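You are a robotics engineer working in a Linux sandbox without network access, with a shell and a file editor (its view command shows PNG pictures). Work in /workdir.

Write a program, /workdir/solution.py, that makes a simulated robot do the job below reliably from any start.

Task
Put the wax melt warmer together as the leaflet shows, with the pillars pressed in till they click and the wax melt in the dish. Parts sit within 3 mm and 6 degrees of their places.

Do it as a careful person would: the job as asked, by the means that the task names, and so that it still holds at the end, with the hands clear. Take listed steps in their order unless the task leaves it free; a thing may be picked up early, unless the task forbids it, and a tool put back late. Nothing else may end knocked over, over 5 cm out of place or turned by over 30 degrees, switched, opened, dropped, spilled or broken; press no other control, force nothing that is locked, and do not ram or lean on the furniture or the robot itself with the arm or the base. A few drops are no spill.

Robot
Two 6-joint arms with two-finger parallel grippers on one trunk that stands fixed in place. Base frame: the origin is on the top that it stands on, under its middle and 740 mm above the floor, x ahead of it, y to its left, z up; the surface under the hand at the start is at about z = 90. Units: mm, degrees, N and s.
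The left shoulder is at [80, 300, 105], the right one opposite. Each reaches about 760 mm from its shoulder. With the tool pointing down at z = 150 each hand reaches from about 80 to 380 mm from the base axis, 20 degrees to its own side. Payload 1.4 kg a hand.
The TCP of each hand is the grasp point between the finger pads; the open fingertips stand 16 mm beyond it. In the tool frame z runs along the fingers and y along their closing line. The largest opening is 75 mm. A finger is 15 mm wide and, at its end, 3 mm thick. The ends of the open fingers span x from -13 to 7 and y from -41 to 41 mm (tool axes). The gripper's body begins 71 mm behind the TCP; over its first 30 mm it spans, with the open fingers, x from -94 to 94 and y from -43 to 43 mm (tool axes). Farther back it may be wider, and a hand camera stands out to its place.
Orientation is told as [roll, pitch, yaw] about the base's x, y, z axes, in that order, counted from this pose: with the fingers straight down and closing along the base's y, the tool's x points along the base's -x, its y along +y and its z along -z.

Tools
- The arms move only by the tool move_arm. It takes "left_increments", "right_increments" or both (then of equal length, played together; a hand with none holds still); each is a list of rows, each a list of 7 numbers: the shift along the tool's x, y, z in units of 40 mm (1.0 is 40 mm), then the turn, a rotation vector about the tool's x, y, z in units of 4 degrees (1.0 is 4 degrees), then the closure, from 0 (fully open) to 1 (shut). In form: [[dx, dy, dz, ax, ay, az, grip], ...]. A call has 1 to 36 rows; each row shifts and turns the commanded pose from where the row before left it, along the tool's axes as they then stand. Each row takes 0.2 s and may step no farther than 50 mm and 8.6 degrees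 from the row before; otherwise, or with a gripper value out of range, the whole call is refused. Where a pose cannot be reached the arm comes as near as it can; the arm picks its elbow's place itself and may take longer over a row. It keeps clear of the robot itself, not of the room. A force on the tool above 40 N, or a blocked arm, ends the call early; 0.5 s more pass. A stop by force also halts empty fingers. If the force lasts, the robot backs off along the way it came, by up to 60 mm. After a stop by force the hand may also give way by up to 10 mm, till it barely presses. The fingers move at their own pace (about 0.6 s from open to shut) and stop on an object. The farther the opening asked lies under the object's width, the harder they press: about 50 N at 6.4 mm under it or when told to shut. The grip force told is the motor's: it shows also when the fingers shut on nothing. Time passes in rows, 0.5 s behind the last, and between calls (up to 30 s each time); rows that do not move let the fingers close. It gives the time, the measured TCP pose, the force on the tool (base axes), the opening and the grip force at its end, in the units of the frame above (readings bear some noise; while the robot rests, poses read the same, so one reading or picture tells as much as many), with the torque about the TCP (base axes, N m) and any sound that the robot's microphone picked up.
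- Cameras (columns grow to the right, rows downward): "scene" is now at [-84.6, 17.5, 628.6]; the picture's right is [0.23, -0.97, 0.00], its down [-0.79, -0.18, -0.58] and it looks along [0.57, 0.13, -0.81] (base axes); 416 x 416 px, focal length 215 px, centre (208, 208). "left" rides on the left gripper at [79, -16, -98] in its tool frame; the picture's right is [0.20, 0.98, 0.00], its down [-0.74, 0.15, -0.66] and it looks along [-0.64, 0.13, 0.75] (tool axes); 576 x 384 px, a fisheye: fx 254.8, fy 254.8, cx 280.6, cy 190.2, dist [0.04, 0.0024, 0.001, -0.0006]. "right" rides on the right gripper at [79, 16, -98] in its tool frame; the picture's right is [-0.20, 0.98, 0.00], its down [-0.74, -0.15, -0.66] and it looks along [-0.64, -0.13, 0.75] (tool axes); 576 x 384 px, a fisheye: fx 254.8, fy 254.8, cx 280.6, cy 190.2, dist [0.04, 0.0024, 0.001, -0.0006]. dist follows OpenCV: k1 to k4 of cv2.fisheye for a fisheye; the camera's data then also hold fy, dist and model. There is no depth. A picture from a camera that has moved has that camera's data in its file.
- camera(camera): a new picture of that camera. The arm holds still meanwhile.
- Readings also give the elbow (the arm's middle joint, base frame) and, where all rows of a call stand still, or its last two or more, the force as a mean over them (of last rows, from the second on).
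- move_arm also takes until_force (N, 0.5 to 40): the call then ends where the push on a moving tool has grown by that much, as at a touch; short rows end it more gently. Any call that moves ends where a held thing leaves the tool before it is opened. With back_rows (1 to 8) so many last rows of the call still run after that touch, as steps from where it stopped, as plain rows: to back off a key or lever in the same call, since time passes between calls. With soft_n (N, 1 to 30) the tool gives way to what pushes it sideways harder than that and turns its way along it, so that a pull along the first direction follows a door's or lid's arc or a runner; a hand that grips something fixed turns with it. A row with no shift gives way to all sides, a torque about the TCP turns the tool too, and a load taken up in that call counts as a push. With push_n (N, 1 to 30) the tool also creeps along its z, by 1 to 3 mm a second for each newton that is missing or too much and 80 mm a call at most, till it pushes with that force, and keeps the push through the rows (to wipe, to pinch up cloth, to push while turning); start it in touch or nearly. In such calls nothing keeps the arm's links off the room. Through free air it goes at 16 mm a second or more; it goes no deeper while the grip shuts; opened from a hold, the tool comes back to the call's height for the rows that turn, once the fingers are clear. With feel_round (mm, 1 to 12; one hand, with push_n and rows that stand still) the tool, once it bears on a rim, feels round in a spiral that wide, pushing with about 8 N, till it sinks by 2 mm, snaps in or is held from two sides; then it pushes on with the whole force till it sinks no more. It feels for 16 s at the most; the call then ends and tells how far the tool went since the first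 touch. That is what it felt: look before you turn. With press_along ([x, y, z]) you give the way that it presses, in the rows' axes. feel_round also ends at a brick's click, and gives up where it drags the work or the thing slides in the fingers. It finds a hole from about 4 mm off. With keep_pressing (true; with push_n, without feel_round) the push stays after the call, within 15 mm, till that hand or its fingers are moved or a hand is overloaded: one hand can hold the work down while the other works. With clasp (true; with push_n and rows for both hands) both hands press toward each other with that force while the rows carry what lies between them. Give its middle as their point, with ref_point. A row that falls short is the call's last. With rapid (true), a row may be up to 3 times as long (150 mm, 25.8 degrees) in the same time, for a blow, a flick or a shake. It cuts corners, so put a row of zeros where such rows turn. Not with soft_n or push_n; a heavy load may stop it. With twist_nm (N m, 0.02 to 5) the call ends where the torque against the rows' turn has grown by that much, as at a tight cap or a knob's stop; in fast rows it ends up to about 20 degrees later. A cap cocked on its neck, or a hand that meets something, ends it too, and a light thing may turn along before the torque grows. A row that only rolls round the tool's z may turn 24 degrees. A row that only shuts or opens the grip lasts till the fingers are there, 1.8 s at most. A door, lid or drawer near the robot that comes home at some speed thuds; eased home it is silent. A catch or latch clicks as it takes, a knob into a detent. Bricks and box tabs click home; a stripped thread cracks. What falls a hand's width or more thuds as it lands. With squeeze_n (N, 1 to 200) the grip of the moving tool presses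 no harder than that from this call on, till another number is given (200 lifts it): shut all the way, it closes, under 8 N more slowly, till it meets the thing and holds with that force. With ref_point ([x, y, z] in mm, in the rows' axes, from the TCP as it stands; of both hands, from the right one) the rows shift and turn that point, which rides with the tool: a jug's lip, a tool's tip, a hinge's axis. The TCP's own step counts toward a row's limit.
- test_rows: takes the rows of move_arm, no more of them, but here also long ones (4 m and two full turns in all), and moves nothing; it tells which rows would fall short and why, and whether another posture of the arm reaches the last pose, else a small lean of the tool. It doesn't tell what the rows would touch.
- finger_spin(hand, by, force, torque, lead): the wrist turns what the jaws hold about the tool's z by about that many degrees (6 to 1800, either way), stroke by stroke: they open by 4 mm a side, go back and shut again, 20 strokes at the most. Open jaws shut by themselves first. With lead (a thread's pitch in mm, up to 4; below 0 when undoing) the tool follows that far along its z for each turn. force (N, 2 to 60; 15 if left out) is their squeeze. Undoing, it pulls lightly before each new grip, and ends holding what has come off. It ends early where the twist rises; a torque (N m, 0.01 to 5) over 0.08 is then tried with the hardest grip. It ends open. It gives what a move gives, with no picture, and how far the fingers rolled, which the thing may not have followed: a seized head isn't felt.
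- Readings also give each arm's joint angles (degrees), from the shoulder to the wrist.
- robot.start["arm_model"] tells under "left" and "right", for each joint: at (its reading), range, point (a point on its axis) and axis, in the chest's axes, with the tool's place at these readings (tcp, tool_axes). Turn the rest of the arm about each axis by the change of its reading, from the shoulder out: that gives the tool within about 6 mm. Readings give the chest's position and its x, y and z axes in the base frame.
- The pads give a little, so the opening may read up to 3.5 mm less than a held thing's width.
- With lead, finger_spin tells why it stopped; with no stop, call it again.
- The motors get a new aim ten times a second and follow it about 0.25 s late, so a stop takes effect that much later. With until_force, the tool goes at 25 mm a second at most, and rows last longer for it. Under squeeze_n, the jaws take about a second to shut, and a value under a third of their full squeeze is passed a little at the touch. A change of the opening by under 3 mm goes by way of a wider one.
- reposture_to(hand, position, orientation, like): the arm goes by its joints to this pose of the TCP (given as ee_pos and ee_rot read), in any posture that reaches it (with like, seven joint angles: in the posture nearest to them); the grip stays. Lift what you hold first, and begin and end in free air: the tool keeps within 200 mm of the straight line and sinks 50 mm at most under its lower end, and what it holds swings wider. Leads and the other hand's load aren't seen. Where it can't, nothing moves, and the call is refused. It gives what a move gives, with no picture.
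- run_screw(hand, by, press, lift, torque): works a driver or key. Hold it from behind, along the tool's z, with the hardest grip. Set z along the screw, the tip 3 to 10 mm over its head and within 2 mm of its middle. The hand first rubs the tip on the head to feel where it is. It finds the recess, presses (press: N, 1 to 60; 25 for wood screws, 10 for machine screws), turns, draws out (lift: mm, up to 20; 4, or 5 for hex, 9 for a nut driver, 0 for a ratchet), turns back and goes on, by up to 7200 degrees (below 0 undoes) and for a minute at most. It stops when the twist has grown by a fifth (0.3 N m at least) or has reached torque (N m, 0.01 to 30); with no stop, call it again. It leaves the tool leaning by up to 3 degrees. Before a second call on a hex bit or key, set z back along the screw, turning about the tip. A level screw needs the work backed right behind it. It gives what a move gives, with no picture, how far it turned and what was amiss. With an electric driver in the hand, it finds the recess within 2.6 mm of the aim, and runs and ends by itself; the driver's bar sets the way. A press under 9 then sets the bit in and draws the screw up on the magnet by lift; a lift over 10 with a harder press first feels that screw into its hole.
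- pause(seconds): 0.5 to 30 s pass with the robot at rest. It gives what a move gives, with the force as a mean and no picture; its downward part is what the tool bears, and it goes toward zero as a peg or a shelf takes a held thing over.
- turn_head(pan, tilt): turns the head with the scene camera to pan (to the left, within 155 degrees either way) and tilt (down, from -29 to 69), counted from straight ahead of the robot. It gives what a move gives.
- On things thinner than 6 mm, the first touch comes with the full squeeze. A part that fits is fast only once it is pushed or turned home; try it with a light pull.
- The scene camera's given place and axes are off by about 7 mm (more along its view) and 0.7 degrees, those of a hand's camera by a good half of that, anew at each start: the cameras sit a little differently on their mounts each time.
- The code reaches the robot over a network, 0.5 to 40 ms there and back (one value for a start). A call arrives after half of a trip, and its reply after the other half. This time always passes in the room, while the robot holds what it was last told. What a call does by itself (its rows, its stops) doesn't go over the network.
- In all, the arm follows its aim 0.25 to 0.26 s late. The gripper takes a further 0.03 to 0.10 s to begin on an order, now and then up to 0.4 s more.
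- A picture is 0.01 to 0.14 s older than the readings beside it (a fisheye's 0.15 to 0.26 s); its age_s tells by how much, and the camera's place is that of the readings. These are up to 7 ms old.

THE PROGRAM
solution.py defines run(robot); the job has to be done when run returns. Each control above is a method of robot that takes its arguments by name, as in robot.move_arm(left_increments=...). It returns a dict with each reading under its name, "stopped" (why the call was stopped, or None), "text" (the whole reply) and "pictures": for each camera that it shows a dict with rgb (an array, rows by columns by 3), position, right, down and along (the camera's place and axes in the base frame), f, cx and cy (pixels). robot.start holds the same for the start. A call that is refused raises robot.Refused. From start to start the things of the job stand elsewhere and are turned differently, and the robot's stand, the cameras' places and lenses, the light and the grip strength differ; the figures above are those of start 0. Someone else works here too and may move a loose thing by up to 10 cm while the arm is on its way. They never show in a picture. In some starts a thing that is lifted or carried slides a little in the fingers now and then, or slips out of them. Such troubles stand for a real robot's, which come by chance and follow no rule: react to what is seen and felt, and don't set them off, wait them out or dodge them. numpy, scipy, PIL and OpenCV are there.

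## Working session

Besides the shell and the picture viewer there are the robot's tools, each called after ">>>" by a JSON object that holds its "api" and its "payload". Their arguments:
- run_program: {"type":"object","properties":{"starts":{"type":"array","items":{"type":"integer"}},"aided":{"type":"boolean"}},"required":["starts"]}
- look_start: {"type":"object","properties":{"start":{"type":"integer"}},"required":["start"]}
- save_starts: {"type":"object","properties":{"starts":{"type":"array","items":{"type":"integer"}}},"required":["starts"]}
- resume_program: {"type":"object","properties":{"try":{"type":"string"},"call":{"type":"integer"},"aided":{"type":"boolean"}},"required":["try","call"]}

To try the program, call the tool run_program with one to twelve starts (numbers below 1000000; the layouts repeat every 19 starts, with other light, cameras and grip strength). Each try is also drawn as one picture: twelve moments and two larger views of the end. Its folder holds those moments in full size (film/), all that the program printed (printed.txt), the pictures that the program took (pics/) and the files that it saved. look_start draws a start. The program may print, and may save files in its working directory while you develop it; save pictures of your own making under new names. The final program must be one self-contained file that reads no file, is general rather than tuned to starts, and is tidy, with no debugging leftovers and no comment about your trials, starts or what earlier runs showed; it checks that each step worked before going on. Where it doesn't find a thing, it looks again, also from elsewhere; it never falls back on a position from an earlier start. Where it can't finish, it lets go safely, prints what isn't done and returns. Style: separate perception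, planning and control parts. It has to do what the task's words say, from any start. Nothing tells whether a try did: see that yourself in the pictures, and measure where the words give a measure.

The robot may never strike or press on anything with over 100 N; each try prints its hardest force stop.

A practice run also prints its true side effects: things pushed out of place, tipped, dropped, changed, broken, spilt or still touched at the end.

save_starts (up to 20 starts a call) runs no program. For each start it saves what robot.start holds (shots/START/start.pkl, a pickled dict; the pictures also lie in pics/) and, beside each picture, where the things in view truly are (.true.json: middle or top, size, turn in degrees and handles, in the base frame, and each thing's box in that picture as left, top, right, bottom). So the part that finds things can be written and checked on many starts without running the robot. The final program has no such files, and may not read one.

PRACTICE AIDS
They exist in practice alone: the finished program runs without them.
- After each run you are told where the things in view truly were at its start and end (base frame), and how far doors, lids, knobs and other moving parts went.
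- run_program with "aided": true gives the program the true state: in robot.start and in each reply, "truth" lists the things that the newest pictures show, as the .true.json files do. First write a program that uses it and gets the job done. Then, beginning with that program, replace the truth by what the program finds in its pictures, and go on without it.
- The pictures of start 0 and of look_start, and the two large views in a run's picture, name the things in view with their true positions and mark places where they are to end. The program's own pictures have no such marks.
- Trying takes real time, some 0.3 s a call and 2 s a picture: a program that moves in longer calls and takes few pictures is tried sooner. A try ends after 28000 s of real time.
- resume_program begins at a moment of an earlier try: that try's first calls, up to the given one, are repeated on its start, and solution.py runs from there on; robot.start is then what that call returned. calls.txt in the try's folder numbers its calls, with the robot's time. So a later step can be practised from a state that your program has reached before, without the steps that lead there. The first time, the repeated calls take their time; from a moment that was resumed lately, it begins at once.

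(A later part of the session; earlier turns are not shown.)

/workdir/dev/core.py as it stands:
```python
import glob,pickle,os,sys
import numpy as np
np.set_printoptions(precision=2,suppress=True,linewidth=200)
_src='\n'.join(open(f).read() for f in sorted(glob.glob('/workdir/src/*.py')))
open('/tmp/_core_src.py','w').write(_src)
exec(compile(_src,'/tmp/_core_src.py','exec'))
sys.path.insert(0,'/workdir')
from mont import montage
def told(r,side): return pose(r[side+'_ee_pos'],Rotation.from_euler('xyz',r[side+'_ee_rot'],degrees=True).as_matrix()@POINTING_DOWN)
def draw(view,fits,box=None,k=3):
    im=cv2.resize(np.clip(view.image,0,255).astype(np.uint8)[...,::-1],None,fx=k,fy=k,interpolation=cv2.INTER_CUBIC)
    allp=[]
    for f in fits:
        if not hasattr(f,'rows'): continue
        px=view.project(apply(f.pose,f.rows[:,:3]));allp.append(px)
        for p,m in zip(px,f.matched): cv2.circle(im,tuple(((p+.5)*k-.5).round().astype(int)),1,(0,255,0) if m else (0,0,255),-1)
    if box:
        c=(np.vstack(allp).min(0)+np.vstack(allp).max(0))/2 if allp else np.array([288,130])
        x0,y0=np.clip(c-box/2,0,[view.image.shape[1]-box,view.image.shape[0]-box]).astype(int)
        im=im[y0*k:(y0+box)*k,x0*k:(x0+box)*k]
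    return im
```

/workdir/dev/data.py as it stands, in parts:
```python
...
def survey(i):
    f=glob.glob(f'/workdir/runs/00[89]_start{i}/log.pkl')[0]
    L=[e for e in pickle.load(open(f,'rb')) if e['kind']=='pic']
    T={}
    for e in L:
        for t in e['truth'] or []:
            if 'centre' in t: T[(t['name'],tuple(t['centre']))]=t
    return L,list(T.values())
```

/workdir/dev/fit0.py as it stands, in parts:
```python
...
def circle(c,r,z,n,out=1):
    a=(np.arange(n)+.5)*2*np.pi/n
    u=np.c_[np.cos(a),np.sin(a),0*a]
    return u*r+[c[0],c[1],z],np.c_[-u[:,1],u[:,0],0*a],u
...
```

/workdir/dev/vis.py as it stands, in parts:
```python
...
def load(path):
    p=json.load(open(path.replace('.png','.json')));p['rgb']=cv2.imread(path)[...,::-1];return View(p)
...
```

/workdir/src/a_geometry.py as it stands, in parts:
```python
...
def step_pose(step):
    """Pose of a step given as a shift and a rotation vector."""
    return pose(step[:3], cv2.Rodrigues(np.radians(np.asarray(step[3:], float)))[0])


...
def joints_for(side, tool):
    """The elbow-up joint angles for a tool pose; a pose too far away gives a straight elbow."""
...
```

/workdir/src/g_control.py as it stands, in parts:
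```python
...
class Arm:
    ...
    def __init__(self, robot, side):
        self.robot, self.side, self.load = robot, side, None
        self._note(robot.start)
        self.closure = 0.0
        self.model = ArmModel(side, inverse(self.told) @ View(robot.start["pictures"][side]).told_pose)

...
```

View /workdir/runs/010_start2/film.png

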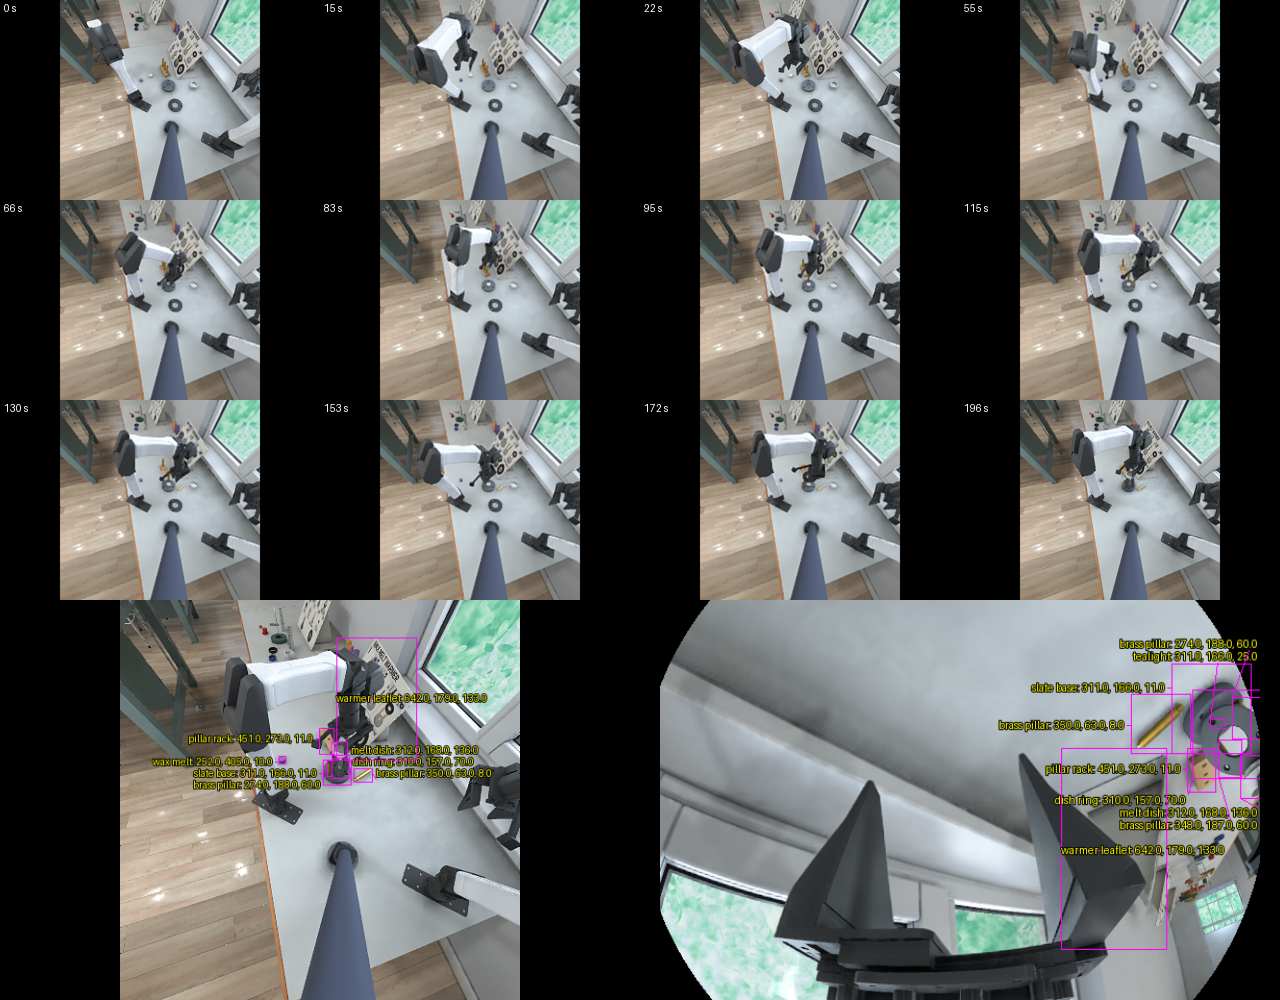

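```bash
cd /workdir && cut -c1-200 runs/010_start2/dev.txt | awk '/^#99 /{f=1} f' | head -170 | grep -v "sight #.*rack"; sed -n 1,8p runs/010_start2/calls.txt; grep -n -i "snap" runs/010_start2/calls.txt | cut -c1-300
```

```text
#99 move_arm left n=1 t=117.3  [307.6, 117.9, 107.5] F [3.1, -1.3, -0.2] w 13.9 54.3  
#100 picture left
    held brass pillar  ok  sh 0.97 n 29 sur 1.1 [-0.11  0.12  0.13  0.27 -0.76 -0.07]
    sight #100 slate base ok  sh 0.95 n 143 sur 1.7 [308.92 173.09   0.59] yaw -180.0 tilt 0.1
#101 move_arm left n=1 t=118.1  [309.2, 116.7, 108.1] F [-1.5, 2.9, -1.9] w 13.9 54.0  
#102 picture left
    held brass pillar  ok  sh 0.97 n 29 sur 0.9 [-0.15  0.08  0.14  0.21 -0.66 -0.05]
    sight #102 slate base ok  sh 0.93 n 140 sur 1.4 [308.63 173.39   0.29] yaw -180.0 tilt 0.1
#103 move_arm left n=1 t=119.0  [307.2, 117.8, 107.3] F [2.4, -1.3, 0.0] w 13.9 53.7  
#104 picture left
    held brass pillar  ok  sh 0.94 n 30 sur 1.9 [ 0.32 -0.02  0.51  0.53  1.25 -0.14]
    sight #104 slate base ok  sh 0.95 n 145 sur 1.4 [308.66 173.14   0.34] yaw 180.0 tilt 0.1
#105 move_arm left n=1 t=119.8  [306.6, 117.9, 108.3] F [2.7, -0.9, -0.3] w 13.9 53.9  
#106 picture left
    held brass pillar  ok  sh 0.94 n 30 sur 2.8 [ 0.45 -0.12  0.7   0.52  2.19 -0.14]
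    sight #106 slate base ok  sh 0.95 n 144 sur 1.4 [308.96 172.77   0.36] yaw 179.9 tilt 0.1
#107 move_arm left n=1 t=120.8  [307.6, 117.7, 109.6] F [1.7, -1.2, 0.2] w 13.9 54.0  
#108 move_arm left n=5 t=122.1 {'until_force': 9.0} [307.4, 117.8, 104.6] F [-1.8, 0.9, 0.0] w 13.9 54.2 stopped in row 4 (left hand): the force on the tool changed by as much as was asked; the comman
#109 picture left
    held brass pillar  ok  sh 0.91 n 29 sur 3.3 [ 0.57 -0.15  0.81  0.57  2.63 -0.16]
#110 move_arm left n=11 t=124.9 {'until_force': 30.0} [320.8, 106.9, 96.5] F [-1.2, -0.4, 20.6] w 14.1 54.3  
#111 picture left
    held brass pillar  ok  sh 0.64 n 21 sur 4.1 [ 0.91  0.3   0.28 -1.51  1.79  0.41]
    sight #111 slate base BAD sh 0.36 n 52 sur 4.4 
#112 move_arm left n=1 t=125.8  [325.2, 103.8, 97.2] F [-0.2, -0.8, 19.9] w 14.0 53.8  
#113 move_arm left n=1 t=126.7  [310.9, 114.0, 85.9] F [1.0, -0.1, 1.3] w 23.9 0.1  
#114 move_arm left n=5 t=128.3  [302.3, 121.5, 125.6] F [-0.4, 0.0, -0.8] w 23.9 0.0  
#115 picture left
    sight #115 slate base ok  sh 0.69 n 138 sur 1.6 [309.76 173.47   0.56] yaw 180.0 tilt 0.1
    member brass pillar BAD sh 0.02 n 1 sur 0.8 
== fit_part brass pillar 
    plan left 1.4 [ 3. 15.  1.]
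    plan right inf None
== take left pillar rack brass pillar 
#116 move_arm left n=1 t=129.6  [303.1, 122.1, 126.6] F [-0.9, 0.3, -1.2] w 39.9 0.1  
    plan left 1.4 [ 3. 15.  1.]
#117 move_arm left n=17 t=133.8  [468.4, 308.2, 137.1] F [-5.0, 0.6, -2.5] w 39.9 0.1  
#118 picture left
#119 move_arm left n=3 t=135.1  [479.2, 308.1, 104.1] F [-0.1, 0.8, 1.0] w 39.9 0.0  
#120 picture left
    member brass pillar ok  sh 0.98 n 48 sur 0.5 [ 0.04 -0.2  -0.02 -0.07  0.1   0.  ]
#121 move_arm left n=3 t=136.4  [483.1, 308.4, 91.5] F [-0.2, 0.5, 1.7] w 39.9 0.1  
#122 move_arm left n=1 t=137.1  [480.6, 309.3, 88.8] F [1.5, -0.6, 0.5] w 39.9 0.1  
#123 move_arm left n=1 t=137.9  [482.0, 308.7, 91.6] F [-3.4, -1.3, -1.6] w 39.9 0.1  
#124 picture left
    member brass pillar ok  sh 0.98 n 48 sur 0.7 [ 0.15 -0.16  0.02  0.11  0.22  0.  ]
#125 move_arm left n=2 t=139.2 {'squeeze_n': 60.0} [482.1, 308.6, 92.1] F [-1.0, -0.1, 0.1] w 13.9 54.1  
#126 move_arm left n=4 t=140.5  [482.2, 308.4, 114.2] F [-2.4, -0.3, -2.1] w 13.9 53.6  
#127 picture left
    held brass pillar  ok  sh 0.90 n 28 sur 1.4 [ 0.36  0.23  0.21 -0.15  0.76  0.03]
== put left 
#128 move_arm left n=16 t=144.4  [272.1, 185.1, 128.9] F [1.4, -1.0, 0.6] w 13.9 54.0  
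#129 picture left
    held brass pillar  ok  sh 0.90 n 28 sur 1.5 [ 0.2  -0.01  0.45 -0.08  1.26  0.02]
    sight #129 slate base ok  sh 0.69 n 121 sur 2.0 [310.7  173.37  -0.26] yaw -179.8 tilt 0.1
#130 move_arm left n=3 t=145.7  [273.8, 185.4, 105.6] F [1.5, -1.4, -0.4] w 13.9 54.5  
#131 picture left
    held brass pillar  ok  sh 0.71 n 22 sur 0.5 [-0.07  0.11 -0.01 -0.09  0.23  0.02]
    sight #131 slate base ok  sh 0.64 n 96 sur 2.0 [310.89 174.24   0.15] yaw -179.7 tilt 0.1
#132 move_arm left n=1 t=146.5  [274.6, 184.9, 104.6] F [-2.2, 0.6, -4.0] w 13.9 54.1  
#133 picture left
    held brass pillar  ok  sh 0.81 n 26 sur 2.2 [ 0.44  0.04  0.52  0.01  1.93 -0.  ]
    sight #133 slate base ok  sh 0.60 n 90 sur 2.4 [310.75 172.75  -0.34] yaw -179.9 tilt 0.1
#134 move_arm left n=1 t=147.5  [271.9, 184.5, 106.0] F [3.1, -0.9, 0.1] w 13.9 53.9  
#135 picture left
    held brass pillar  ok  sh 0.71 n 22 sur 0.7 [-0.09  0.14  0.04 -0.22  0.1   0.05]
    sight #135 slate base ok  sh 0.61 n 94 sur 1.7 [310.16 172.6    0.81] yaw -180.0 tilt 0.2
#136 move_arm left n=1 t=148.4  [273.3, 184.0, 106.7] F [1.6, 0.4, -0.8] w 13.9 53.8  
#137 picture left
    held brass pillar  ok  sh 0.68 n 21 sur 0.7 [ 0.03  0.14  0.16 -0.17  0.    0.04]
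    sight #137 slate base ok  sh 0.62 n 94 sur 1.0 [310.11 173.21   0.21] yaw -179.9 tilt 0.1
#138 move_arm left n=1 t=149.3  [273.3, 184.5, 106.2] F [1.0, -0.5, -0.6] w 13.9 53.9  
#139 picture left
    held brass pillar  ok  sh 0.73 n 24 sur 2.9 [ 0.69  0.06  0.65  0.3   2.45 -0.09]
    sight #139 slate base ok  sh 0.63 n 94 sur 0.8 [309.72 172.97   0.14] yaw -179.9 tilt 0.1
#140 move_arm left n=1 t=150.2  [272.3, 184.7, 106.5] F [2.1, -2.2, 1.3] w 13.9 53.8  
#141 move_arm left n=5 t=151.7 {'until_force': 9.0} [271.1, 184.7, 93.3] F [-0.1, 0.4, -0.1] w 13.9 53.6  {'heard': 'snap'}
#142 picture left
    held brass pillar  ok  sh 0.83 n 25 sur 2.0 [-0.7   0.2  -0.39 -0.47 -0.84  0.12]
#143 move_arm left n=6 t=153.4 {'until_force': 30.0} [270.0, 185.2, 88.3] F [-4.1, 2.7, 26.8] w 13.9 54.7  
#144 picture left
    held brass pillar  ok  sh 0.84 n 26 sur 1.1 [-0.15  0.17  0.05 -0.37 -0.41  0.09]
    sight #144 slate base ok  sh 0.57 n 88 sur 3.0 [306.7  174.73  -1.63] yaw 169.6 tilt 0.2
#145 move_arm left n=1 t=154.3  [270.2, 184.7, 89.0] F [-3.1, 2.4, 26.5] w 13.9 53.7  
#146 move_arm left n=1 t=155.3  [273.4, 183.2, 83.5] F [0.0, 0.0, 1.1] w 24.0 0.0  
#147 move_arm left n=5 t=156.8  [266.1, 187.2, 123.6] F [0.8, -0.5, -1.8] w 24.0 0.1  
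#148 picture left
    sight #148 slate base ok  sh 0.70 n 138 sur 1.1 [310.36 173.4    0.47] yaw -179.4 tilt 0.1
    member brass pillar ok  sh 0.90 n 44 sur 1.4 [ 2.12 -1.5  -0.32  0.84  0.64  0.  ]
== fit_part dish ring 
    plan left 1.5 [-50.  10.   1.]
    plan right 4.1 [56. 30.  1.]
== take left dish ring  
#149 move_arm left n=1 t=158.8  [266.1, 186.7, 124.5] F [-0.9, 1.6, -1.4] w 50.0 0.0  
    plan left 1.5 [-50.  10.   1.]
#150 move_arm left n=15 t=162.9  [132.7, 17.8, 70.0] F [-0.1, 2.5, -0.8] w 50.0 0.0  
#151 picture left
    sight #151 dish ring ok  sh 0.99 n 156 sur 2.5 [178.25  46.72  -1.35] yaw -163.0 tilt 0.2
#152 move_arm left n=3 t=164.1  [137.9, 11.1, 34.7] F [-0.3, 0.9, 1.6] w 50.0 0.1  
#153 picture left
    sight #153 dish ring ok  sh 0.87 n 129 sur 2.7 [179.05  47.54  -1.16] yaw -162.9 tilt 0.2
#154 move_arm left n=3 t=165.4  [138.8, 11.7, 22.4] F [-1.0, -0.7, 2.4] w 49.9 0.0  
#155 picture left
    sight #155 dish ring ok  sh 0.84 n 123 sur 1.8 [179.14  47.6   -0.31] yaw -162.9 tilt 0.1
#156 move_arm left n=2 t=167.0 {'squeeze_n': 45.0} [139.2, 12.7, 22.1] F [-1.4, 2.5, 3.2] w 30.3 42.2  
#157 move_arm left n=3 t=168.1  [139.3, 11.8, 36.8] F [-0.7, 2.1, -3.4] w 30.3 42.6  
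#158 picture left
    held dish ring  ok  sh 0.79 n 97 sur 1.2 [ 0.02 -0.23 -0.27  0.54  0.05  2.08]
== put left 
#159 move_arm left n=17 t=172.2  [271.6, 146.9, 144.8] F [1.6, -1.7, -0.4] w 30.0 40.0  
#160 picture left
    held dish ring  BAD sh 0.73 n 89 sur 5.0 
    held dish ring loose ok  sh 0.76 n 93 sur 0.9 [ 1.42  0.05  1.6   1.46 -4.68  1.58]
    sight #160 slate base ok  sh 0.81 n 72 sur 1.5 [308.81 173.59   0.13] yaw -179.5 tilt 0.1
#161 move_arm left n=2 t=173.7  [272.6, 144.9, 133.3] F [-2.3, 1.3, -3.5] w 30.0 40.2  
#162 picture left
    held dish ring  ok  sh 0.75 n 91 sur 0.3 [ 0.15 -0.02  0.04 -0.16 -0.26  0.02]
    sight #162 slate base ok  sh 0.74 n 54 sur 1.2 [309.06 173.55   0.48] yaw -179.3 tilt 0.0
#163 move_arm left n=1 t=174.6  [273.3, 145.8, 132.6] F [-0.3, -0.6, -1.1] w 30.0 40.0  
#164 picture left
    held dish ring  ok  sh 0.80 n 98 sur 0.3 [-0.    0.02  0.14 -0.15 -0.08 -0.05]
    sight #164 slate base ok  sh 0.78 n 57 sur 1.9 [309.5  174.66   0.51] yaw -179.0 tilt 0.1
#165 move_arm left n=1 t=175.4  [273.2, 147.3, 133.3] F [-2.5, 1.1, -3.9] w 30.0 40.2  
#166 picture left
    held dish ring  ok  sh 0.80 n 98 sur 0.2 [-0.11  0.06  0.05  0.01  0.07 -0.1 ]
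    sight #166 slate base ok  sh 0.81 n 58 sur 2.2 [310.02 175.12   0.71] yaw -178.9 tilt 0.1
#167 move_arm left n=5 t=177.1 {'until_force': 9.0} [273.3, 147.1, 122.3] F [2.1, -1.1, -0.6] w 30.0 40.2  
#168 picture left
    held dish ring  ok  sh 0.76 n 93 sur 0.2 [-0.14  0.   -0.01 -0.1   0.07 -0.14]
#169 move_arm left n=1 t=178.4  [272.9, 147.8, 122.2] F [1.4, -1.4, 0.1] w 40.2 0.1  
#170 move_arm left n=5 t=179.9  [272.6, 150.9, 164.4] F [-3.4, 1.4, -2.3] w 40.2 0.0  
#171 picture left
    sight #171 slate base BAD sh 0.34 n 59 sur 0.4 
    member dish ring BAD sh 0.12 n 13 sur 1.5 
== fit_part melt dish 
    plan left 2.0 [-56.  15.   1.]
    plan right 5.6 [39. 35.  1.]
== take left melt dish  
#172 move_arm left n=1 t=181.4  [272.5, 150.7, 164.6] F [-2.4, 1.0, -0.7] w 74.9 0.0  
    plan left 2.0 [-56.  15.   1.]
#173 move_arm left n=11 t=184.3  [404.0, -16.4, 80.3] F [-4.6, 4.3, -2.4] w 74.9 0.1  
#174 picture left
    sight #174 melt dish ok  sh 0.83 n 75 sur 1.4 [413.94 -13.29  -0.44] yaw 174.6 tilt 0.1
#175 move_arm left n=3 t=185.6  [406.2, -25.4, 49.1] F [-0.8, 1.2, -1.0] w 74.9 0.0  
#176 picture left
    sight #176 melt dish ok  sh 0.80 n 73 sur 3.2 [412.44 -11.07  -0.3 ] yaw 174.7 tilt 0.1
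#177 move_arm left n=3 t=186.8  [406.7, -26.7, 34.7] F [5.4, -4.4, -0.3] w 74.9 0.1  
#178 move_arm left n=1 t=187.5  [407.7, -27.4, 37.6] F [-2.4, 2.5, -1.4] w 74.9 0.1  
#179 move_arm left n=1 t=188.3  [406.3, -26.0, 36.2] F [-2.8, 2.0, -0.3] w 74.9 0.0  
#180 picture left
    sight #180 melt dish ok  sh 0.79 n 70 sur 1.7 [413.43 -10.91   0.23] yaw 174.8 tilt 0.1
#181 move_arm left n=2 t=190.1 {'squeeze_n': 22.0} [406.1, -26.0, 35.9] F [0.7, -0.2, 0.4] w 57.3 20.1  
#182 move_arm left n=3 t=191.2  [405.6, -26.2, 51.8] F [1.2, -1.2, -0.2] w 57.3 21.4  
#183 picture left
    held melt dish  ok  sh 0.70 n 52 sur 1.2 [-0.23  0.14 -0.43 -0.09 -0.57  0.02]
== put left 
#184 move_arm left n=21 t=196.1  [310.5, 164.2, 158.1] F [2.2, -0.7, 0.4] w 57.1 18.8  
#185 picture left
    held melt dish  BAD sh 0.17 n 13 sur 2.8 
    held melt dish loose ok  sh 0.71 n 55 sur 1.0 [ 1.54 -0.16  3.93  0.23 -0.89  0.05]
    sight #185 slate base BAD sh 0.38 n 38 sur 0.7 
    search slate base [(0.28, [306.0, 175.0])]
!! TROUBLE the base is not where it was
Traceback (most recent call last):
  File "solution.py", line 1585, in run
    try: _run(Recorder(robot))
         ~~~~^^^^^^^^^^^^^^^^^
1 1.0 s move_arm
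2 3.0 s move_arm
3 5.5 s move_arm
4 7.7 s move_arm
5 9.5 s move_arm
6 9.5 s camera
7 11.9 s move_arm
8 12.0 s camera
```

```bash
cd /workdir && cat mont.py && cat > sv.py <<'EOF'
"""usage: sv.py run_dir n1,n2,.. [cx cy w h k] [plain]  -> v/sv.png"""
import sys,pickle,cv2,numpy as np,glob
d=sys.argv[1]
if not d.startswith('runs'): d=sorted(glob.glob(f'runs/*_start{d}'))[-1]
L=pickle.load(open(d+'/log.pkl','rb'))
ns=[int(x) for x in sys.argv[2].split(',')]
plain='plain' in sys.argv
a=[x for x in sys.argv[3:] if x!='plain']
cx,cy,w,h,k=(map(float,a[:5]) if len(a)>=5 else (288,192,576,384,1))
ims=[]
for n in ns:
    pics=L['calls'][n][2]['pictures'];p=list(pics.values())[0]
    im=cv2.imdecode(p['rgb'],1)[...,::-1].copy()
    x0,y0=int(max(cx-w/2,0)),int(max(cy-h/2,0))
    im=cv2.resize(im[y0:y0+int(h),x0:x0+int(w)],None,fx=k,fy=k,interpolation=cv2.INTER_CUBIC)
    if not plain:
        last={}
        for f in L['fits']:
            if f[0]==n: last[f[1]]=f
        for _,name,ok,px,m in last.values():
            for q,mm in zip(px,m):
                c=tuple((((q-(x0,y0))+.5)*k-.5).round().astype(int))
                cv2.circle(im,c,1 if k>=2 else 0,((0,255,0) if ok else (255,255,0)) if mm else (0,0,255),-1)
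    cv2.putText(im,str(n),(3,14),0,.5,(0,0,255),1);ims.append(im)
H=max(i.shape[0] for i in ims);W=max(i.shape[1] for i in ims)
cols=max(1,min(len(ims),1400//W));rows=-(-len(ims)//cols)
out=np.zeros((rows*H,cols*W,3),np.uint8)
for i,im in enumerate(ims): out[i//cols*H:i//cols*H+im.shape[0],i%cols*W:i%cols*W+im.shape[1]]=im
cv2.imwrite('v/sv.png',out);print(out.shape)
EOF
python3 sv.py 2 104,102 270 130 200 200 3.4 && python3 - <<'EOF'
import pickle
L=pickle.load(open('/workdir/runs/010_start2/log.pkl','rb'))
for n in (108,79,110): print(L['calls'][n][2]['text'][:900],'\n')
EOF
```

```text
import sys,cv2,numpy as np
def montage(files,out,cols,scale=1.0,labels=None):
    ims=[cv2.imread(f) if isinstance(f,str) else f for f in files]
    ims=[cv2.resize(i,None,fx=scale,fy=scale,interpolation=cv2.INTER_CUBIC if scale>1 else cv2.INTER_AREA) for i in ims]
    h=max(i.shape[0] for i in ims);w=max(i.shape[1] for i in ims)
    rows=(len(ims)+cols-1)//cols
    M=np.zeros((rows*h,cols*w,3),np.uint8)
    for k,i in enumerate(ims):
        r,c=divmod(k,cols)
        M[r*h:r*h+i.shape[0],c*w:c*w+i.shape[1]]=i
        lab=labels[k] if labels else (files[k][-28:] if isinstance(files[k],str) else str(k))
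        cv2.putText(M,lab,(c*w+3,r*h+12),0,0.4,(0,255,255),1)
    cv2.imwrite(out,M)
if __name__=='__main__':
    montage(sys.argv[4:],sys.argv[1],int(sys.argv[2]),float(sys.argv[3]))
(680, 1360, 3)
time_s: 122.1
left_ee_pos: [307.4, 117.8, 104.6]
left_ee_rot: [-1.8, -19.2, -33.5]
left_force: [-1.8, 0.9, 0.0]
left_wrist_torque: [-0.06, 0.02, -0.01]
left_gripper_width: 13.9
left_gripper_force: 54.2
left_joint angles: [35.5, -0.4, 0.0, 109.4, 51.7, 88.8, 1.8]
left_elbow: [75.5, 288.2, 367.7]
right_ee_pos: [249.2, -264.9, 184.8]
right_ee_rot: [0.1, -11.0, 9.8]
right_force: [-1.1, 0.7, -1.0]
right_wrist_torque: [-0.04, 0.01, 0.0]
right_gripper_width: 74.9
right_gripper_force: 0.1
right_joint angles: [10.3, -15.9, 0.0, 103.6, 81.4, 90.0, 0.5]
right_elbow: [7.8, -307.4, 357.8]
left joints allow a turn about the tool's z of: [120.0, -120.0]
chest position: [0.0, -0.2, 105.1]
chest axes: [[1.0, 0.0, 0.0], [0.0, 1.0, 0.0], [0.0, 0.0, 1.0]]
head pan, tilt: [28.1, 63.2]
stopped in row 4 (left hand): the force on the tool changed by as much as was asked; the commanded pose now lies on the row's 

time_s: 97.0
left_ee_pos: [347.9, 183.7, 90.6]
left_ee_rot: [-1.9, -16.6, -19.5]
left_force: [-1.4, 1.7, 21.7]
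left_wrist_torque: [0.01, 0.27, 0.0]
left_gripper_width: 14.1
left_gripper_force: 54.1
left_joint angles: [21.0, 3.0, 0.0, 108.8, 51.5, 88.6, 1.5]
left_elbow: [93.6, 286.3, 366.3]
right_ee_pos: [249.1, -264.7, 184.8]
right_ee_rot: [0.1, -11.0, 9.8]
right_force: [-0.6, 0.5, 0.0]
right_wrist_torque: [0.02, -0.05, 0.02]
right_gripper_width: 74.9
right_gripper_force: 0.0
right_joint angles: [10.4, -16.0, 0.0, 103.6, 81.4, 90.0, 0.6]
right_elbow: [7.8, -307.4, 357.8]
left joints allow a turn about the tool's z of: [120.0, -120.0]
chest position: [0.0, -0.2, 105.1]
chest axes: [[1.0, 0.0, 0.0002], [0.0, 1.0, 0.0001], [-0.0002, -0.0001, 1.0]]
head pan, tilt: [28.1, 63.2]
heard: snap 

time_s: 124.9
left_ee_pos: [320.8, 106.9, 96.5]
left_ee_rot: [-2.2, -23.7, -33.9]
left_force: [-1.2, -0.4, 20.6]
left_wrist_torque: [0.21, 0.2, 0.01]
left_gripper_width: 14.1
left_gripper_force: 54.3
left_joint angles: [35.5, -0.4, 0.0, 112.2, 44.5, 88.4, 1.5]
left_elbow: [75.5, 288.2, 367.7]
right_ee_pos: [249.3, -264.9, 184.8]
right_ee_rot: [0.1, -11.0, 9.8]
right_force: [-0.6, 0.4, -1.4]
right_wrist_torque: [-0.05, 0.0, -0.04]
right_gripper_width: 74.9
right_gripper_force: 0.0
right_joint angles: [10.3, -15.9, 0.0, 103.6, 81.4, 90.0, 0.5]
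right_elbow: [7.8, -307.4, 357.8]
left joints allow a turn about the tool's z of: [120.0, -120.0]
chest position: [0.0, -0.2, 105.1]
chest axes: [[1.0, 0.0, 0.0002], [0.0, 1.0, 0.0001], [-0.0002, -0.0001, 1.0]]
head pan, tilt: [28.1, 63.2] 
```

View /workdir/v/sv.png

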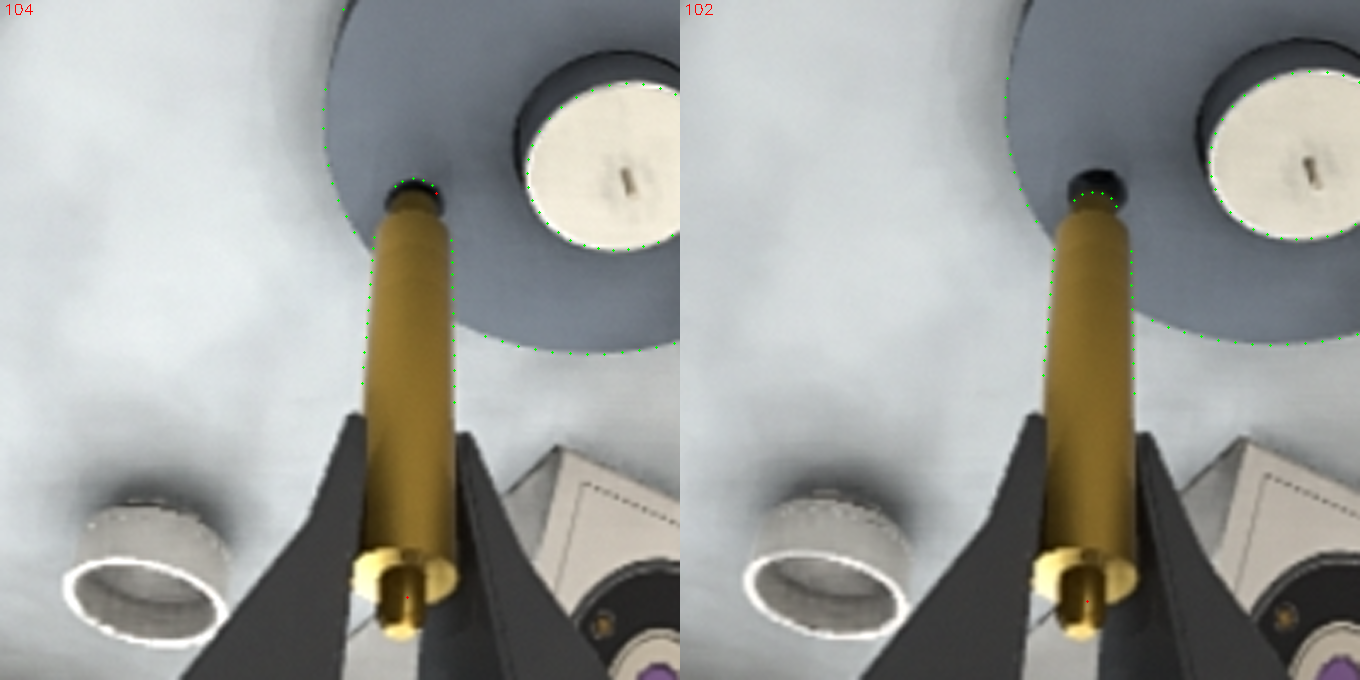

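```bash
cd /workdir && python3 - <<'EOF'
import pickle,numpy as np
L=pickle.load(open('/workdir/runs/010_start2/log.pkl','rb'))
print(L['calls'][108][2]['stopped'])
for n in list(range(74,84))+list(range(105,115))+list(range(139,148)):
    name,kw,r=L['calls'][n]
    if name=='move_arm': print(n,r['left_ee_pos'],r['left_ee_rot'],r['left_joint angles'],r['left_force'],r['left_wrist_torque'])
for t in L['calls'][171][2]['truth']: print(t)
EOF
```

```text
stopped in row 4 (left hand): the force on the tool changed by as much as was asked; the commanded pose now lies on the row's line, as far along as the tool got
74 [346.9, 184.4, 107.6] [-1.7, -18.5, -19.6] [21.1, 0.7, 0.0, 107.5, 53.2, 88.8, 1.5] [3.7, -1.6, -0.2] [-0.01, 0.05, 0.03]
76 [349.1, 184.6, 107.3] [-1.7, -16.9, -19.4] [20.9, 2.6, 0.0, 105.4, 55.1, 88.8, 1.4] [-2.1, 1.0, -2.3] [0.03, -0.01, -0.01]
77 [348.3, 183.7, 94.9] [-1.9, -16.5, -19.5] [21.0, 3.1, 0.0, 107.7, 52.7, 88.6, 1.4] [-0.5, -0.1, -0.3] [0.04, 0.01, -0.01]
79 [347.9, 183.7, 90.6] [-1.9, -16.6, -19.5] [21.0, 3.0, 0.0, 108.8, 51.5, 88.6, 1.5] [-1.4, 1.7, 21.7] [0.01, 0.27, 0.0]
81 [348.0, 183.9, 90.7] [-1.9, -16.7, -19.5] [21.0, 3.0, 0.0, 108.8, 51.5, 88.6, 1.5] [-0.6, 1.2, 20.7] [0.04, 0.25, -0.03]
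82 [345.9, 184.3, 84.1] [-1.9, -15.5, -19.5] [21.0, 3.8, 0.0, 109.3, 51.3, 88.6, 1.5] [0.0, 1.4, 0.5] [0.02, 0.01, -0.01]
83 [341.0, 187.1, 125.7] [-1.9, -15.9, -19.4] [20.9, 1.5, 0.0, 102.3, 60.2, 88.5, 1.4] [-0.8, -0.2, -1.5] [0.02, 0.0, -0.03]
105 [306.6, 117.9, 108.3] [-1.8, -17.6, -33.6] [35.5, 0.9, 0.0, 107.0, 54.5, 88.8, 1.8] [2.7, -0.9, -0.3] [-0.03, 0.04, 0.02]
107 [307.6, 117.7, 109.6] [-1.8, -18.9, -33.5] [35.5, -0.1, 0.0, 108.0, 53.2, 88.8, 1.8] [1.7, -1.2, 0.2] [0.02, 0.03, 0.01]
108 [307.4, 117.8, 104.6] [-1.8, -19.2, -33.5] [35.5, -0.4, 0.0, 109.4, 51.7, 88.8, 1.8] [-1.8, 0.9, 0.0] [-0.06, 0.02, -0.01]
110 [320.8, 106.9, 96.5] [-2.2, -23.7, -33.9] [35.5, -0.4, 0.0, 112.2, 44.5, 88.4, 1.5] [-1.2, -0.4, 20.6] [0.21, 0.2, 0.01]
112 [325.2, 103.8, 97.2] [-2.3, -24.9, -33.9] [35.5, -0.3, 0.0, 112.2, 43.2, 88.4, 1.5] [-0.2, -0.8, 19.9] [0.25, 0.25, -0.05]
113 [310.9, 114.0, 85.9] [-1.7, -19.8, -34.1] [35.7, 0.8, 0.0, 112.6, 46.9, 88.9, 1.5] [1.0, -0.1, 1.3] [-0.03, -0.03, -0.01]
114 [302.3, 121.5, 125.6] [-1.6, -19.0, -34.1] [35.5, -1.8, 0.0, 106.0, 56.8, 88.8, 1.3] [-0.4, 0.0, -0.8] [-0.01, 0.02, 0.0]
140 [272.3, 184.7, 106.5] [-2.2, -19.2, -25.4] [27.1, -15.0, 0.0, 121.5, 54.2, 88.3, 1.6] [2.1, -2.2, 1.3] [0.03, 0.0, 0.05]
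141 [271.1, 184.7, 93.3] [-2.0, -19.2, -25.6] [27.4, -15.0, 0.0, 124.5, 51.2, 88.6, 1.7] [-0.1, 0.4, -0.1] [0.04, 0.19, 0.01]
143 [270.0, 185.2, 88.3] [-1.9, -19.4, -25.8] [27.5, -15.3, 0.0, 125.9, 49.9, 88.7, 1.6] [-4.1, 2.7, 26.8] [0.21, 0.3, 0.01]
145 [270.2, 184.7, 89.0] [-1.9, -19.7, -25.8] [27.5, -15.5, 0.0, 125.9, 49.8, 88.7, 1.6] [-3.1, 2.4, 26.5] [0.15, 0.29, -0.02]
146 [273.4, 183.2, 83.5] [-1.9, -20.1, -25.9] [27.6, -14.9, 0.0, 126.8, 47.9, 88.7, 1.6] [0.0, 0.0, 1.1] [0.04, 0.08, -0.01]
147 [266.1, 187.2, 123.6] [-1.9, -20.3, -25.9] [27.5, -17.6, 0.0, 119.6, 57.6, 88.7, 1.5] [0.8, -0.5, -1.8] [-0.08, -0.03, 0.01]
{'name': 'slate base', 'centre': [311.0, 166.0, 11.0], 'size': [116.0, 116.0, 22.0], 'yaw': -61.0, 'tilt': 0, 'foot_top_z': [0.0, 22.0]}
{'name': 'tealight', 'centre': [311.0, 167.0, 25.0], 'size': [38.0, 38.0, 16.0], 'yaw': 171.0, 'tilt': 0, 'foot_top_z': [17.0, 33.0]}
{'name': 'dish ring', 'centre': [311.0, 170.0, 84.0], 'size': [108.0, 108.0, 9.0], 'yaw': 31.0, 'tilt': 67, 'foot_top_z': [14.0, 155.0]}
{'name': 'melt dish', 'centre': [412.0, -20.0, 16.0], 'size': [58.0, 58.0, 32.0], 'yaw': -37.0, 'tilt': 0, 'foot_top_z': [0.0, 32.0]}
{'name': 'wax melt', 'centre': [252.0, 405.0, 10.0], 'size': [29.0, 29.0, 19.0], 'yaw': -4.0, 'tilt': 0, 'foot_top_z': [0.0, 19.0]}
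{'name': 'brass pillar', 'centre': [274.0, 188.0, 60.0], 'size': [15.0, 15.0, 98.0], 'yaw': -157.0, 'tilt': 0, 'foot_top_z': [11.0, 109.0]}
{'name': 'brass pillar', 'centre': [350.0, 63.0, 8.0], 'size': [15.0, 15.0, 98.0], 'yaw': -115.0, 'tilt': 90, 'foot_top_z': [-3.0, 18.0]}
{'name': 'brass pillar', 'centre': [348.0, 187.0, 60.0], 'size': [15.0, 15.0, 98.0], 'yaw': -142.0, 'tilt': 0, 'foot_top_z': [11.0, 109.0]}
{'name': 'pillar rack', 'centre': [451.0, 273.0, 11.0], 'size': [140.0, 50.0, 22.0], 'yaw': -130.0, 'tilt': 0, 'foot_top_z': [0.0, 22.0]}
{'name': 'warmer leaflet', 'centre': [642.0, 179.0, 133.0], 'size': [420.0, 193.0, 265.0], 'yaw': -143.0, 'tilt': 0, 'foot_top_z': [0.0, 265.0]}
```

```bash
cd /workdir && cat > t16.py <<'EOF'
exec(open('dev/core.py').read())
L=pickle.load(open('runs/010_start2/log.pkl','rb'))
cmd=told(L['calls'][0][2],'left');prev=joints_for('left',cmd);pm=prev
for n,(name,kw,r) in enumerate(L['calls'][:108]):
    if 'left_increments' not in kw: continue
    rows=kw['left_increments']
    for i,row in enumerate(rows):
        if i==len(rows)-1: before=joints_for('left',cmd)
        cmd=cmd@step_pose(np.r_[np.array(row[:3])*40,np.array(row[3:6])*4])
    q=joints_for('left',cmd);m=joints_for('left',told(r,'left'))
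    print(n,len(rows),'lastrow',(q-before).round(1),'dm',(m-pm).round(1),'err',(q-m).round(2),'z',round(cmd[2,3]-r['left_ee_pos'][2],1))
    pm=m
EOF
OMP_NUM_THREADS=1 python3 t16.py | sed 's/  */ /g'
```

```text
3 10 lastrow [-0.6 -0.6 -0.1 -0.1 0.3 6.2] dm [-6.5 -1.2 -7.9 0.8 -0.7 61.8] err [-0.03 -0.19 0.12 -0.22 0.24 0.27] z 0.6
4 8 lastrow [ 0. -4.6 4. 0.3 0. 0.1] dm [ -0. -36.7 31.9 2. 0.4 0.4] err [ 0.23 0.06 -0.06 0.2 0.18 0.43] z 0.1
5 6 lastrow [ 0. 0. -0.1 0.1 0. 0. ] dm [-16.1 -0.2 0.2 0.3 0.3 0.5] err [-0. 0.45 -0.45 0.36 -0.19 -0.2 ] z 0.6
7 9 lastrow [ 0. 0.3 -0.3 -0. 0. 0. ] dm [34.5 0.6 -0.7 0.6 -1. -0.9] err [ 0.1 0.16 -0.18 -0.07 0.15 -0.07] z 0.3
9 10 lastrow [ 0. 0.1 -0.1 -0. 0. 0. ] dm [40.5 -0.3 0.6 -0.6 0.5 0.4] err [-0.16 0.32 -0.39 0.11 0.15 -0.28] z 0.7
11 8 lastrow [ 0. 0.2 -0.4 0.1 0. 0. ] dm [34.5 0.6 -0.7 0.2 0.1 -0.5] err [ 0.17 -0.08 0.07 0.07 0.11 0.14] z -0.1
13 8 lastrow [ 5. 0. -0. -0. -0. 0.1] dm [35.6 -0.6 0.8 -0.4 -0.1 0.7] err [-0.04 0.36 -0.5 0.42 0.09 -0.14] z 1.0
15 11 lastrow [ 0. 0.2 -0.4 0.2 0. 0. ] dm [-49.9 0.7 -1.3 0.7 0.4 -0.3] err [ 0.04 -0.02 0.08 0.04 -0.03 0.16] z -0.3
21 1 lastrow [0. 0. 0. 0. 0. 0.] dm [-0.1 -0.1 0.1 -0.1 -0. -0.1] err [ 0.16 0.07 -0.01 0.14 -0.01 0.27] z -0.2
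22 13 lastrow [ 0. 3. 1.4 -4.5 0. 0. ] dm [-22.7 12. 18.2 -35.6 -1.2 1.6] err [-0.2 0.2 -0.43 0.38 -0.06 -0.15] z 1.0
24 3 lastrow [-0.1 1.5 1. -2.5 -0. -0.1] dm [-0.4 4. 3.3 -7.2 -0.1 -0.3] err [-0.07 0.39 -0.39 0.13 -0.13 -0.24] z -0.1
26 3 lastrow [-0. 0.7 0.4 -1. -0.1 -0.1] dm [ 0.1 2. 1. -3. -0. -0. ] err [-0.18 0.34 -0.23 0.06 -0.28 -0.4 ] z -0.5
27 1 lastrow [-0.2 -0.1 0.2 -0.1 -0.1 -0.3] dm [-0.1 0.1 0.1 -0.2 -0. -0.1] err [-0.24 0.17 -0.11 0.12 -0.37 -0.54] z -0.3
28 1 lastrow [-0.1 -0.2 0.1 0.1 -0.1 -0.1] dm [-0.2 -0. 0.3 -0.2 -0.4 -0.7] err [-0.13 0.02 -0.31 0.35 -0.08 -0.03] z 1.1
29 1 lastrow [ 0.1 -0.1 -0.2 0.2 0.3 0.5] dm [ 0. -0.1 -0.3 0.3 0. 0.5] err [-0.04 -0.05 -0.23 0.25 0.17 -0.03] z 1.1
31 2 lastrow [0. 0. 0. 0. 0. 0.] dm [-0.1 0. -0. 0. -0.1 -0.1] err [ 0.09 -0.05 -0.18 0.2 0.31 0.1 ] z 0.9
32 3 lastrow [ 0. -0.4 -0.9 1.3 0. 0. ] dm [-0.1 -1.3 -2.4 3.9 0. 0. ] err [ 0.17 -0.07 -0.28 0.22 0.3 0.08] z 1.5
34 14 lastrow [ 0. 0.7 2.1 -2.8 0. 0. ] dm [41.4 -4.5 -4.2 5.4 0.2 0.8] err [-0.05 -0.15 0.01 -0.01 0.17 -0.12] z 0.7
36 4 lastrow [ 0.1 1.3 0.3 -0.6 0.2 0. ] dm [ 0.1 5. 1.3 -2.3 0.5 -0.1] err [ 0.11 -0.07 0.06 -0.08 0.38 0.12] z 0.0
38 1 lastrow [ 0.2 -0.1 0.1 0.1 0.2 -0. ] dm [ 0.2 -0. 0.1 -0. 0. 0.1] err [ 0.07 -0.14 0.07 0.11 0.54 -0.04] z 0.3
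40 1 lastrow [ 0.2 -0.1 -0.1 0.3 0.1 -0.2] dm [ 0.3 0.1 -0.1 0.2 0.6 -0. ] err [-0.02 -0.33 0.06 0.16 0.09 -0.17] z 1.2
42 1 lastrow [-0.1 -0.1 -0. -0. -0.4 0. ] dm [ 0. -0.4 0.1 -0.2 -0.2 0. ] err [-0.13 -0.06 -0.09 0.32 -0.19 -0.16] z 0.6
44 1 lastrow [-0. 0.2 -0. 0. -0.3 -0.1] dm [-0.1 0.1 0. 0.1 -0.2 -0. ] err [-0.04 -0. -0.16 0.3 -0.29 -0.27] z 0.6
46 3 lastrow [ 0. 0.3 0.4 -0.6 -0. -0.1] dm [ 0.2 0.4 1.2 -1.4 0. -0.2] err [-0.18 0.28 -0.06 -0.16 -0.36 -0.19] z -0.9
48 1 lastrow [0. 0. 0. 0. 0. 0.] dm [-0.1 0.2 -0.1 0. 0.1 -0.1] err [-0.1 0.08 0.05 -0.18 -0.44 -0.12] z -0.5
49 5 lastrow [ 0. -0.9 -1.4 2.3 -0. 0. ] dm [-0.1 -3.4 -6.1 9.7 -0.3 -0.1] err [-0.05 -0.31 -0.21 0.29 -0.12 -0.07] z 2.3
51 1 lastrow [0. 0. 0. 0. 0. 0.] dm [ 0.3 -0.3 0. 0. 0.2 0.2] err [-0.33 -0.04 -0.23 0.24 -0.27 -0.24] z 1.2
52 10 lastrow [ 0. 3.3 -6. 2.6 0. 0. ] dm [-20.2 15.3 -28.2 11.2 -1.3 -0.4] err [-0.08 0.12 -0.6 0.5 0.25 0.03] z 1.9
54 3 lastrow [ 0.1 0.6 1.6 -2.1 0.1 0.1] dm [ 0.2 1.5 4.7 -6.1 0.6 0.2] err [-0.01 0.03 -0.24 0.11 0.13 0.11] z 0.9
56 3 lastrow [ 0.1 0.3 0.6 -1. -0. 0.1] dm [ 0.3 1.1 1.4 -2.7 0.1 0.2] err [-0.13 -0.14 0.2 -0.13 -0.02 0.13] z -0.1
57 1 lastrow [-0.2 -0.3 0.5 -0.2 -0.1 -0. ] dm [-0.2 -0.4 0.9 -0.5 -0.3 0.2] err [-0.07 -0. -0.18 0.17 0.09 -0.02] z 0.8
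58 1 lastrow [ 0.1 0.1 -0.4 0.3 0.1 -0.2] dm [ 0. 0.2 -0.5 0.2 -0. -0.1] err [-0.03 -0.05 -0.1 0.27 0.23 -0.09] z 0.6
59 1 lastrow [ 0. -0. 0.1 0.1 0.1 -0.1] dm [ 0.2 -0. 0.1 0.2 0.3 0.1] err [-0.16 -0.08 -0.07 0.21 0.05 -0.24] z 0.7
61 2 lastrow [0. 0. 0. 0. 0. 0.] dm [ 0. 0. -0. 0. 0. 0.] err [-0.2 -0.09 -0.04 0.19 0.03 -0.28] z 0.6
62 4 lastrow [-0. -0. -1.2 1.2 -0. -0. ] dm [-0.1 -0.3 -4.2 4.7 -0. -0.1] err [-0.09 0.02 -0.59 0.42 0.07 -0.17] z 2.5
64 7 lastrow [ 0. -0.2 3.1 -3. 0. 0. ] dm [ 12. -12.3 10. 2.7 -0.2 -0.2] err [-0.07 -0.13 0.11 -0.38 0.02 -0.14] z 0.3
66 4 lastrow [ 0. 0. 1.4 -1.5 0.1 0. ] dm [ 0.2 -0.3 5.9 -6.2 0.2 0.1] err [-0.16 0.09 -0.12 -0.28 0.09 -0.05] z 0.3
68 1 lastrow [ 0. -1.8 1.9 -2.1 0.2 0.2] dm [ 0. -1.7 2. -2. 0.1 0.2] err [-0.16 0.04 -0.22 -0.3 0.14 -0.1 ] z 1.1
70 1 lastrow [-0.1 2.1 -2.6 2.6 -0.3 -0.1] dm [-0.3 1.8 -2.3 2. -0.1 0. ] err [-0.03 0.29 -0.48 0.32 -0.01 -0.21] z 0.7
72 1 lastrow [ 0. 0.2 -0.2 0.6 -0.1 -0.2] dm [ 0.1 0.5 -0.5 0.7 -0.1 -0.2] err [-0.12 0.04 -0.21 0.26 0.01 -0.18] z 0.7
74 1 lastrow [ 0.1 -2.6 2.8 -2.9 0.2 0.2] dm [ 0.1 -2.4 2.6 -2.3 0. -0. ] err [-0.15 -0.12 -0.04 -0.27 0.19 0.02] z 1.0
76 1 lastrow [-0.1 2.3 -2.6 2.5 -0.3 0. ] dm [-0.2 1.9 -2.1 1.8 -0. 0. ] err [-0.09 0.28 -0.56 0.42 -0.05 0.02] z 1.1
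77 5 lastrow [ 0. 0.1 0.5 -0.5 -0. 0. ] dm [ 0.1 0.5 2.2 -2.4 -0.2 -0. ] err [-0.1 0.28 -0.39 0.33 -0.03 0.1 ] z 0.3
79 6 lastrow [ 0. 0.1 0.4 -0.4 0. 0. ] dm [ 0. -0. 1. -1.1 0. 0. ] err [-0.02 0.73 0.86 -1.17 -0.03 0.23] z -7.3
81 1 lastrow [-0. -0. -0.2 0.2 -0. -0. ] dm [-0. -0.1 0.1 -0.1 -0. -0. ] err [ 0.01 0.79 0.58 -0.85 -0.02 0.27] z -6.4
82 1 lastrow [0. 0. 0. 0. 0. 0.] dm [ 0.1 0.8 0.5 -0.1 -0. 0.1] err [-0.04 -0.06 0.08 -0.7 -0.01 0.21] z 0.2
83 5 lastrow [-0. -0.5 -1.6 2.2 -0. -0. ] dm [-0.2 -2.3 -7. 8.9 -0. -0.1] err [ 0.02 -0.05 -0.28 0.07 -0.02 0.17] z 1.6
85 1 lastrow [0. 0. 0. 0. 0. 0.] dm [-0. 0. -0.2 0.1 -0. -0. ] err [ 0.04 -0.07 -0.09 -0. -0.02 0.19] z 0.8
86 11 lastrow [ 0. 4.1 -3.1 -1.1 0. 0. ] dm [-17.7 16.6 -21.5 4.2 0.2 0.2] err [-0.04 -0.01 -0.15 -0.14 -0.14 -0.18] z 0.8
88 3 lastrow [-0. 0.8 1.3 -2.2 0. -0.1] dm [ 0.1 2.1 4.4 -6.8 0.1 -0.3] err [-0.15 0.16 -0.14 -0.02 -0.24 -0.28] z -0.3
90 3 lastrow [-0. 0.2 0.6 -0.7 -0. -0. ] dm [-0.2 0.8 1.6 -2. -0.3 -0.2] err [-0.05 0.08 0.06 -0.23 -0.11 -0.11] z -0.7
92 2 lastrow [0. 0. 0. 0. 0. 0.] dm [-0. 0. 0.1 -0. 0. 0.1] err [-0.01 0.04 -0.05 -0.19 -0.13 -0.16] z 0.0
93 4 lastrow [-0. 0. -1.3 1.3 -0. -0. ] dm [-0. 0. -4.6 4.6 -0. -0. ] err [-0. -0.1 -0.33 0.14 -0.12 -0.16] z 2.2
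95 21 lastrow [ 0. 3.7 -1.5 -2.2 0. 0. ] dm [ 32.2 -18.7 18.4 0.9 -0.2 0.1] err [ 0.07 -0.19 -0.12 -0.15 0.25 0.11] z 1.6
97 3 lastrow [ 0.1 0.1 1.6 -1.8 0.1 0.1] dm [ 0.2 -0.1 5.1 -5.4 0.2 0.3] err [ 0.09 0.16 -0.32 -0.18 0.23 0.09] z 0.8
99 1 lastrow [ 0.1 -1.8 2.1 -2.3 0.2 0.2] dm [ 0.2 -1.7 2.1 -2.3 0.5 0.3] err [-0.04 0.06 -0.33 -0.18 0.01 -0.11] z 1.5
101 1 lastrow [-0.1 2. -2.4 2.5 -0.4 -0.2] dm [-0.1 2.2 -2.6 2.3 -0.4 -0.4] err [-0.01 -0.12 -0.12 0.03 0.01 0.07] z 1.2
103 1 lastrow [-0.1 -0.2 0.3 0.1 -0.1 0.1] dm [ 0. -0.3 0.5 0. 0. 0. ] err [-0.15 -0.02 -0.29 0.14 -0.12 0.13] z 1.5
105 1 lastrow [ 0. -1.6 1.7 -1.8 0.2 0.1] dm [ 0.1 -1.5 1.5 -1.5 0.2 0.4] err [-0.18 -0.16 -0.12 -0.21 -0.06 -0.07] z 1.5
107 1 lastrow [-0. -0.9 1.1 -1.5 0. -0.3] dm [-0.1 -1. 0.9 -1.2 0.1 0. ] err [-0.16 -0.1 0.06 -0.48 -0.09 -0.38] z 0.5
```

```bash
cd /workdir && python3 - <<'EOF'
import pickle,cv2,numpy as np
L=pickle.load(open('/workdir/runs/010_start2/log.pkl','rb'))
def pic(n): return cv2.imdecode(list(L['calls'][n][2]['pictures'].values())[0]['rgb'],1)[...,::-1]
def crop(n,cx,cy,h,k): 
    im=cv2.resize(pic(n)[cy-h:cy+h,cx-h:cx+h],None,fx=k,fy=k,interpolation=cv2.INTER_CUBIC).copy();cv2.putText(im,str(n),(3,14),0,.5,(0,0,255),1);return im
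top=[crop(n,292,92,20,8) for n in (94,96,109,78)]
bot=[crop(94,290,202,20,8),crop(96,290,202,20,8),crop(91,290,200,20,8),crop(111,292,92,20,8)]
cv2.imwrite('v/sv.png',np.vstack([np.hstack(top),np.hstack(bot)]))
EOF
```

```text
(no output)
```

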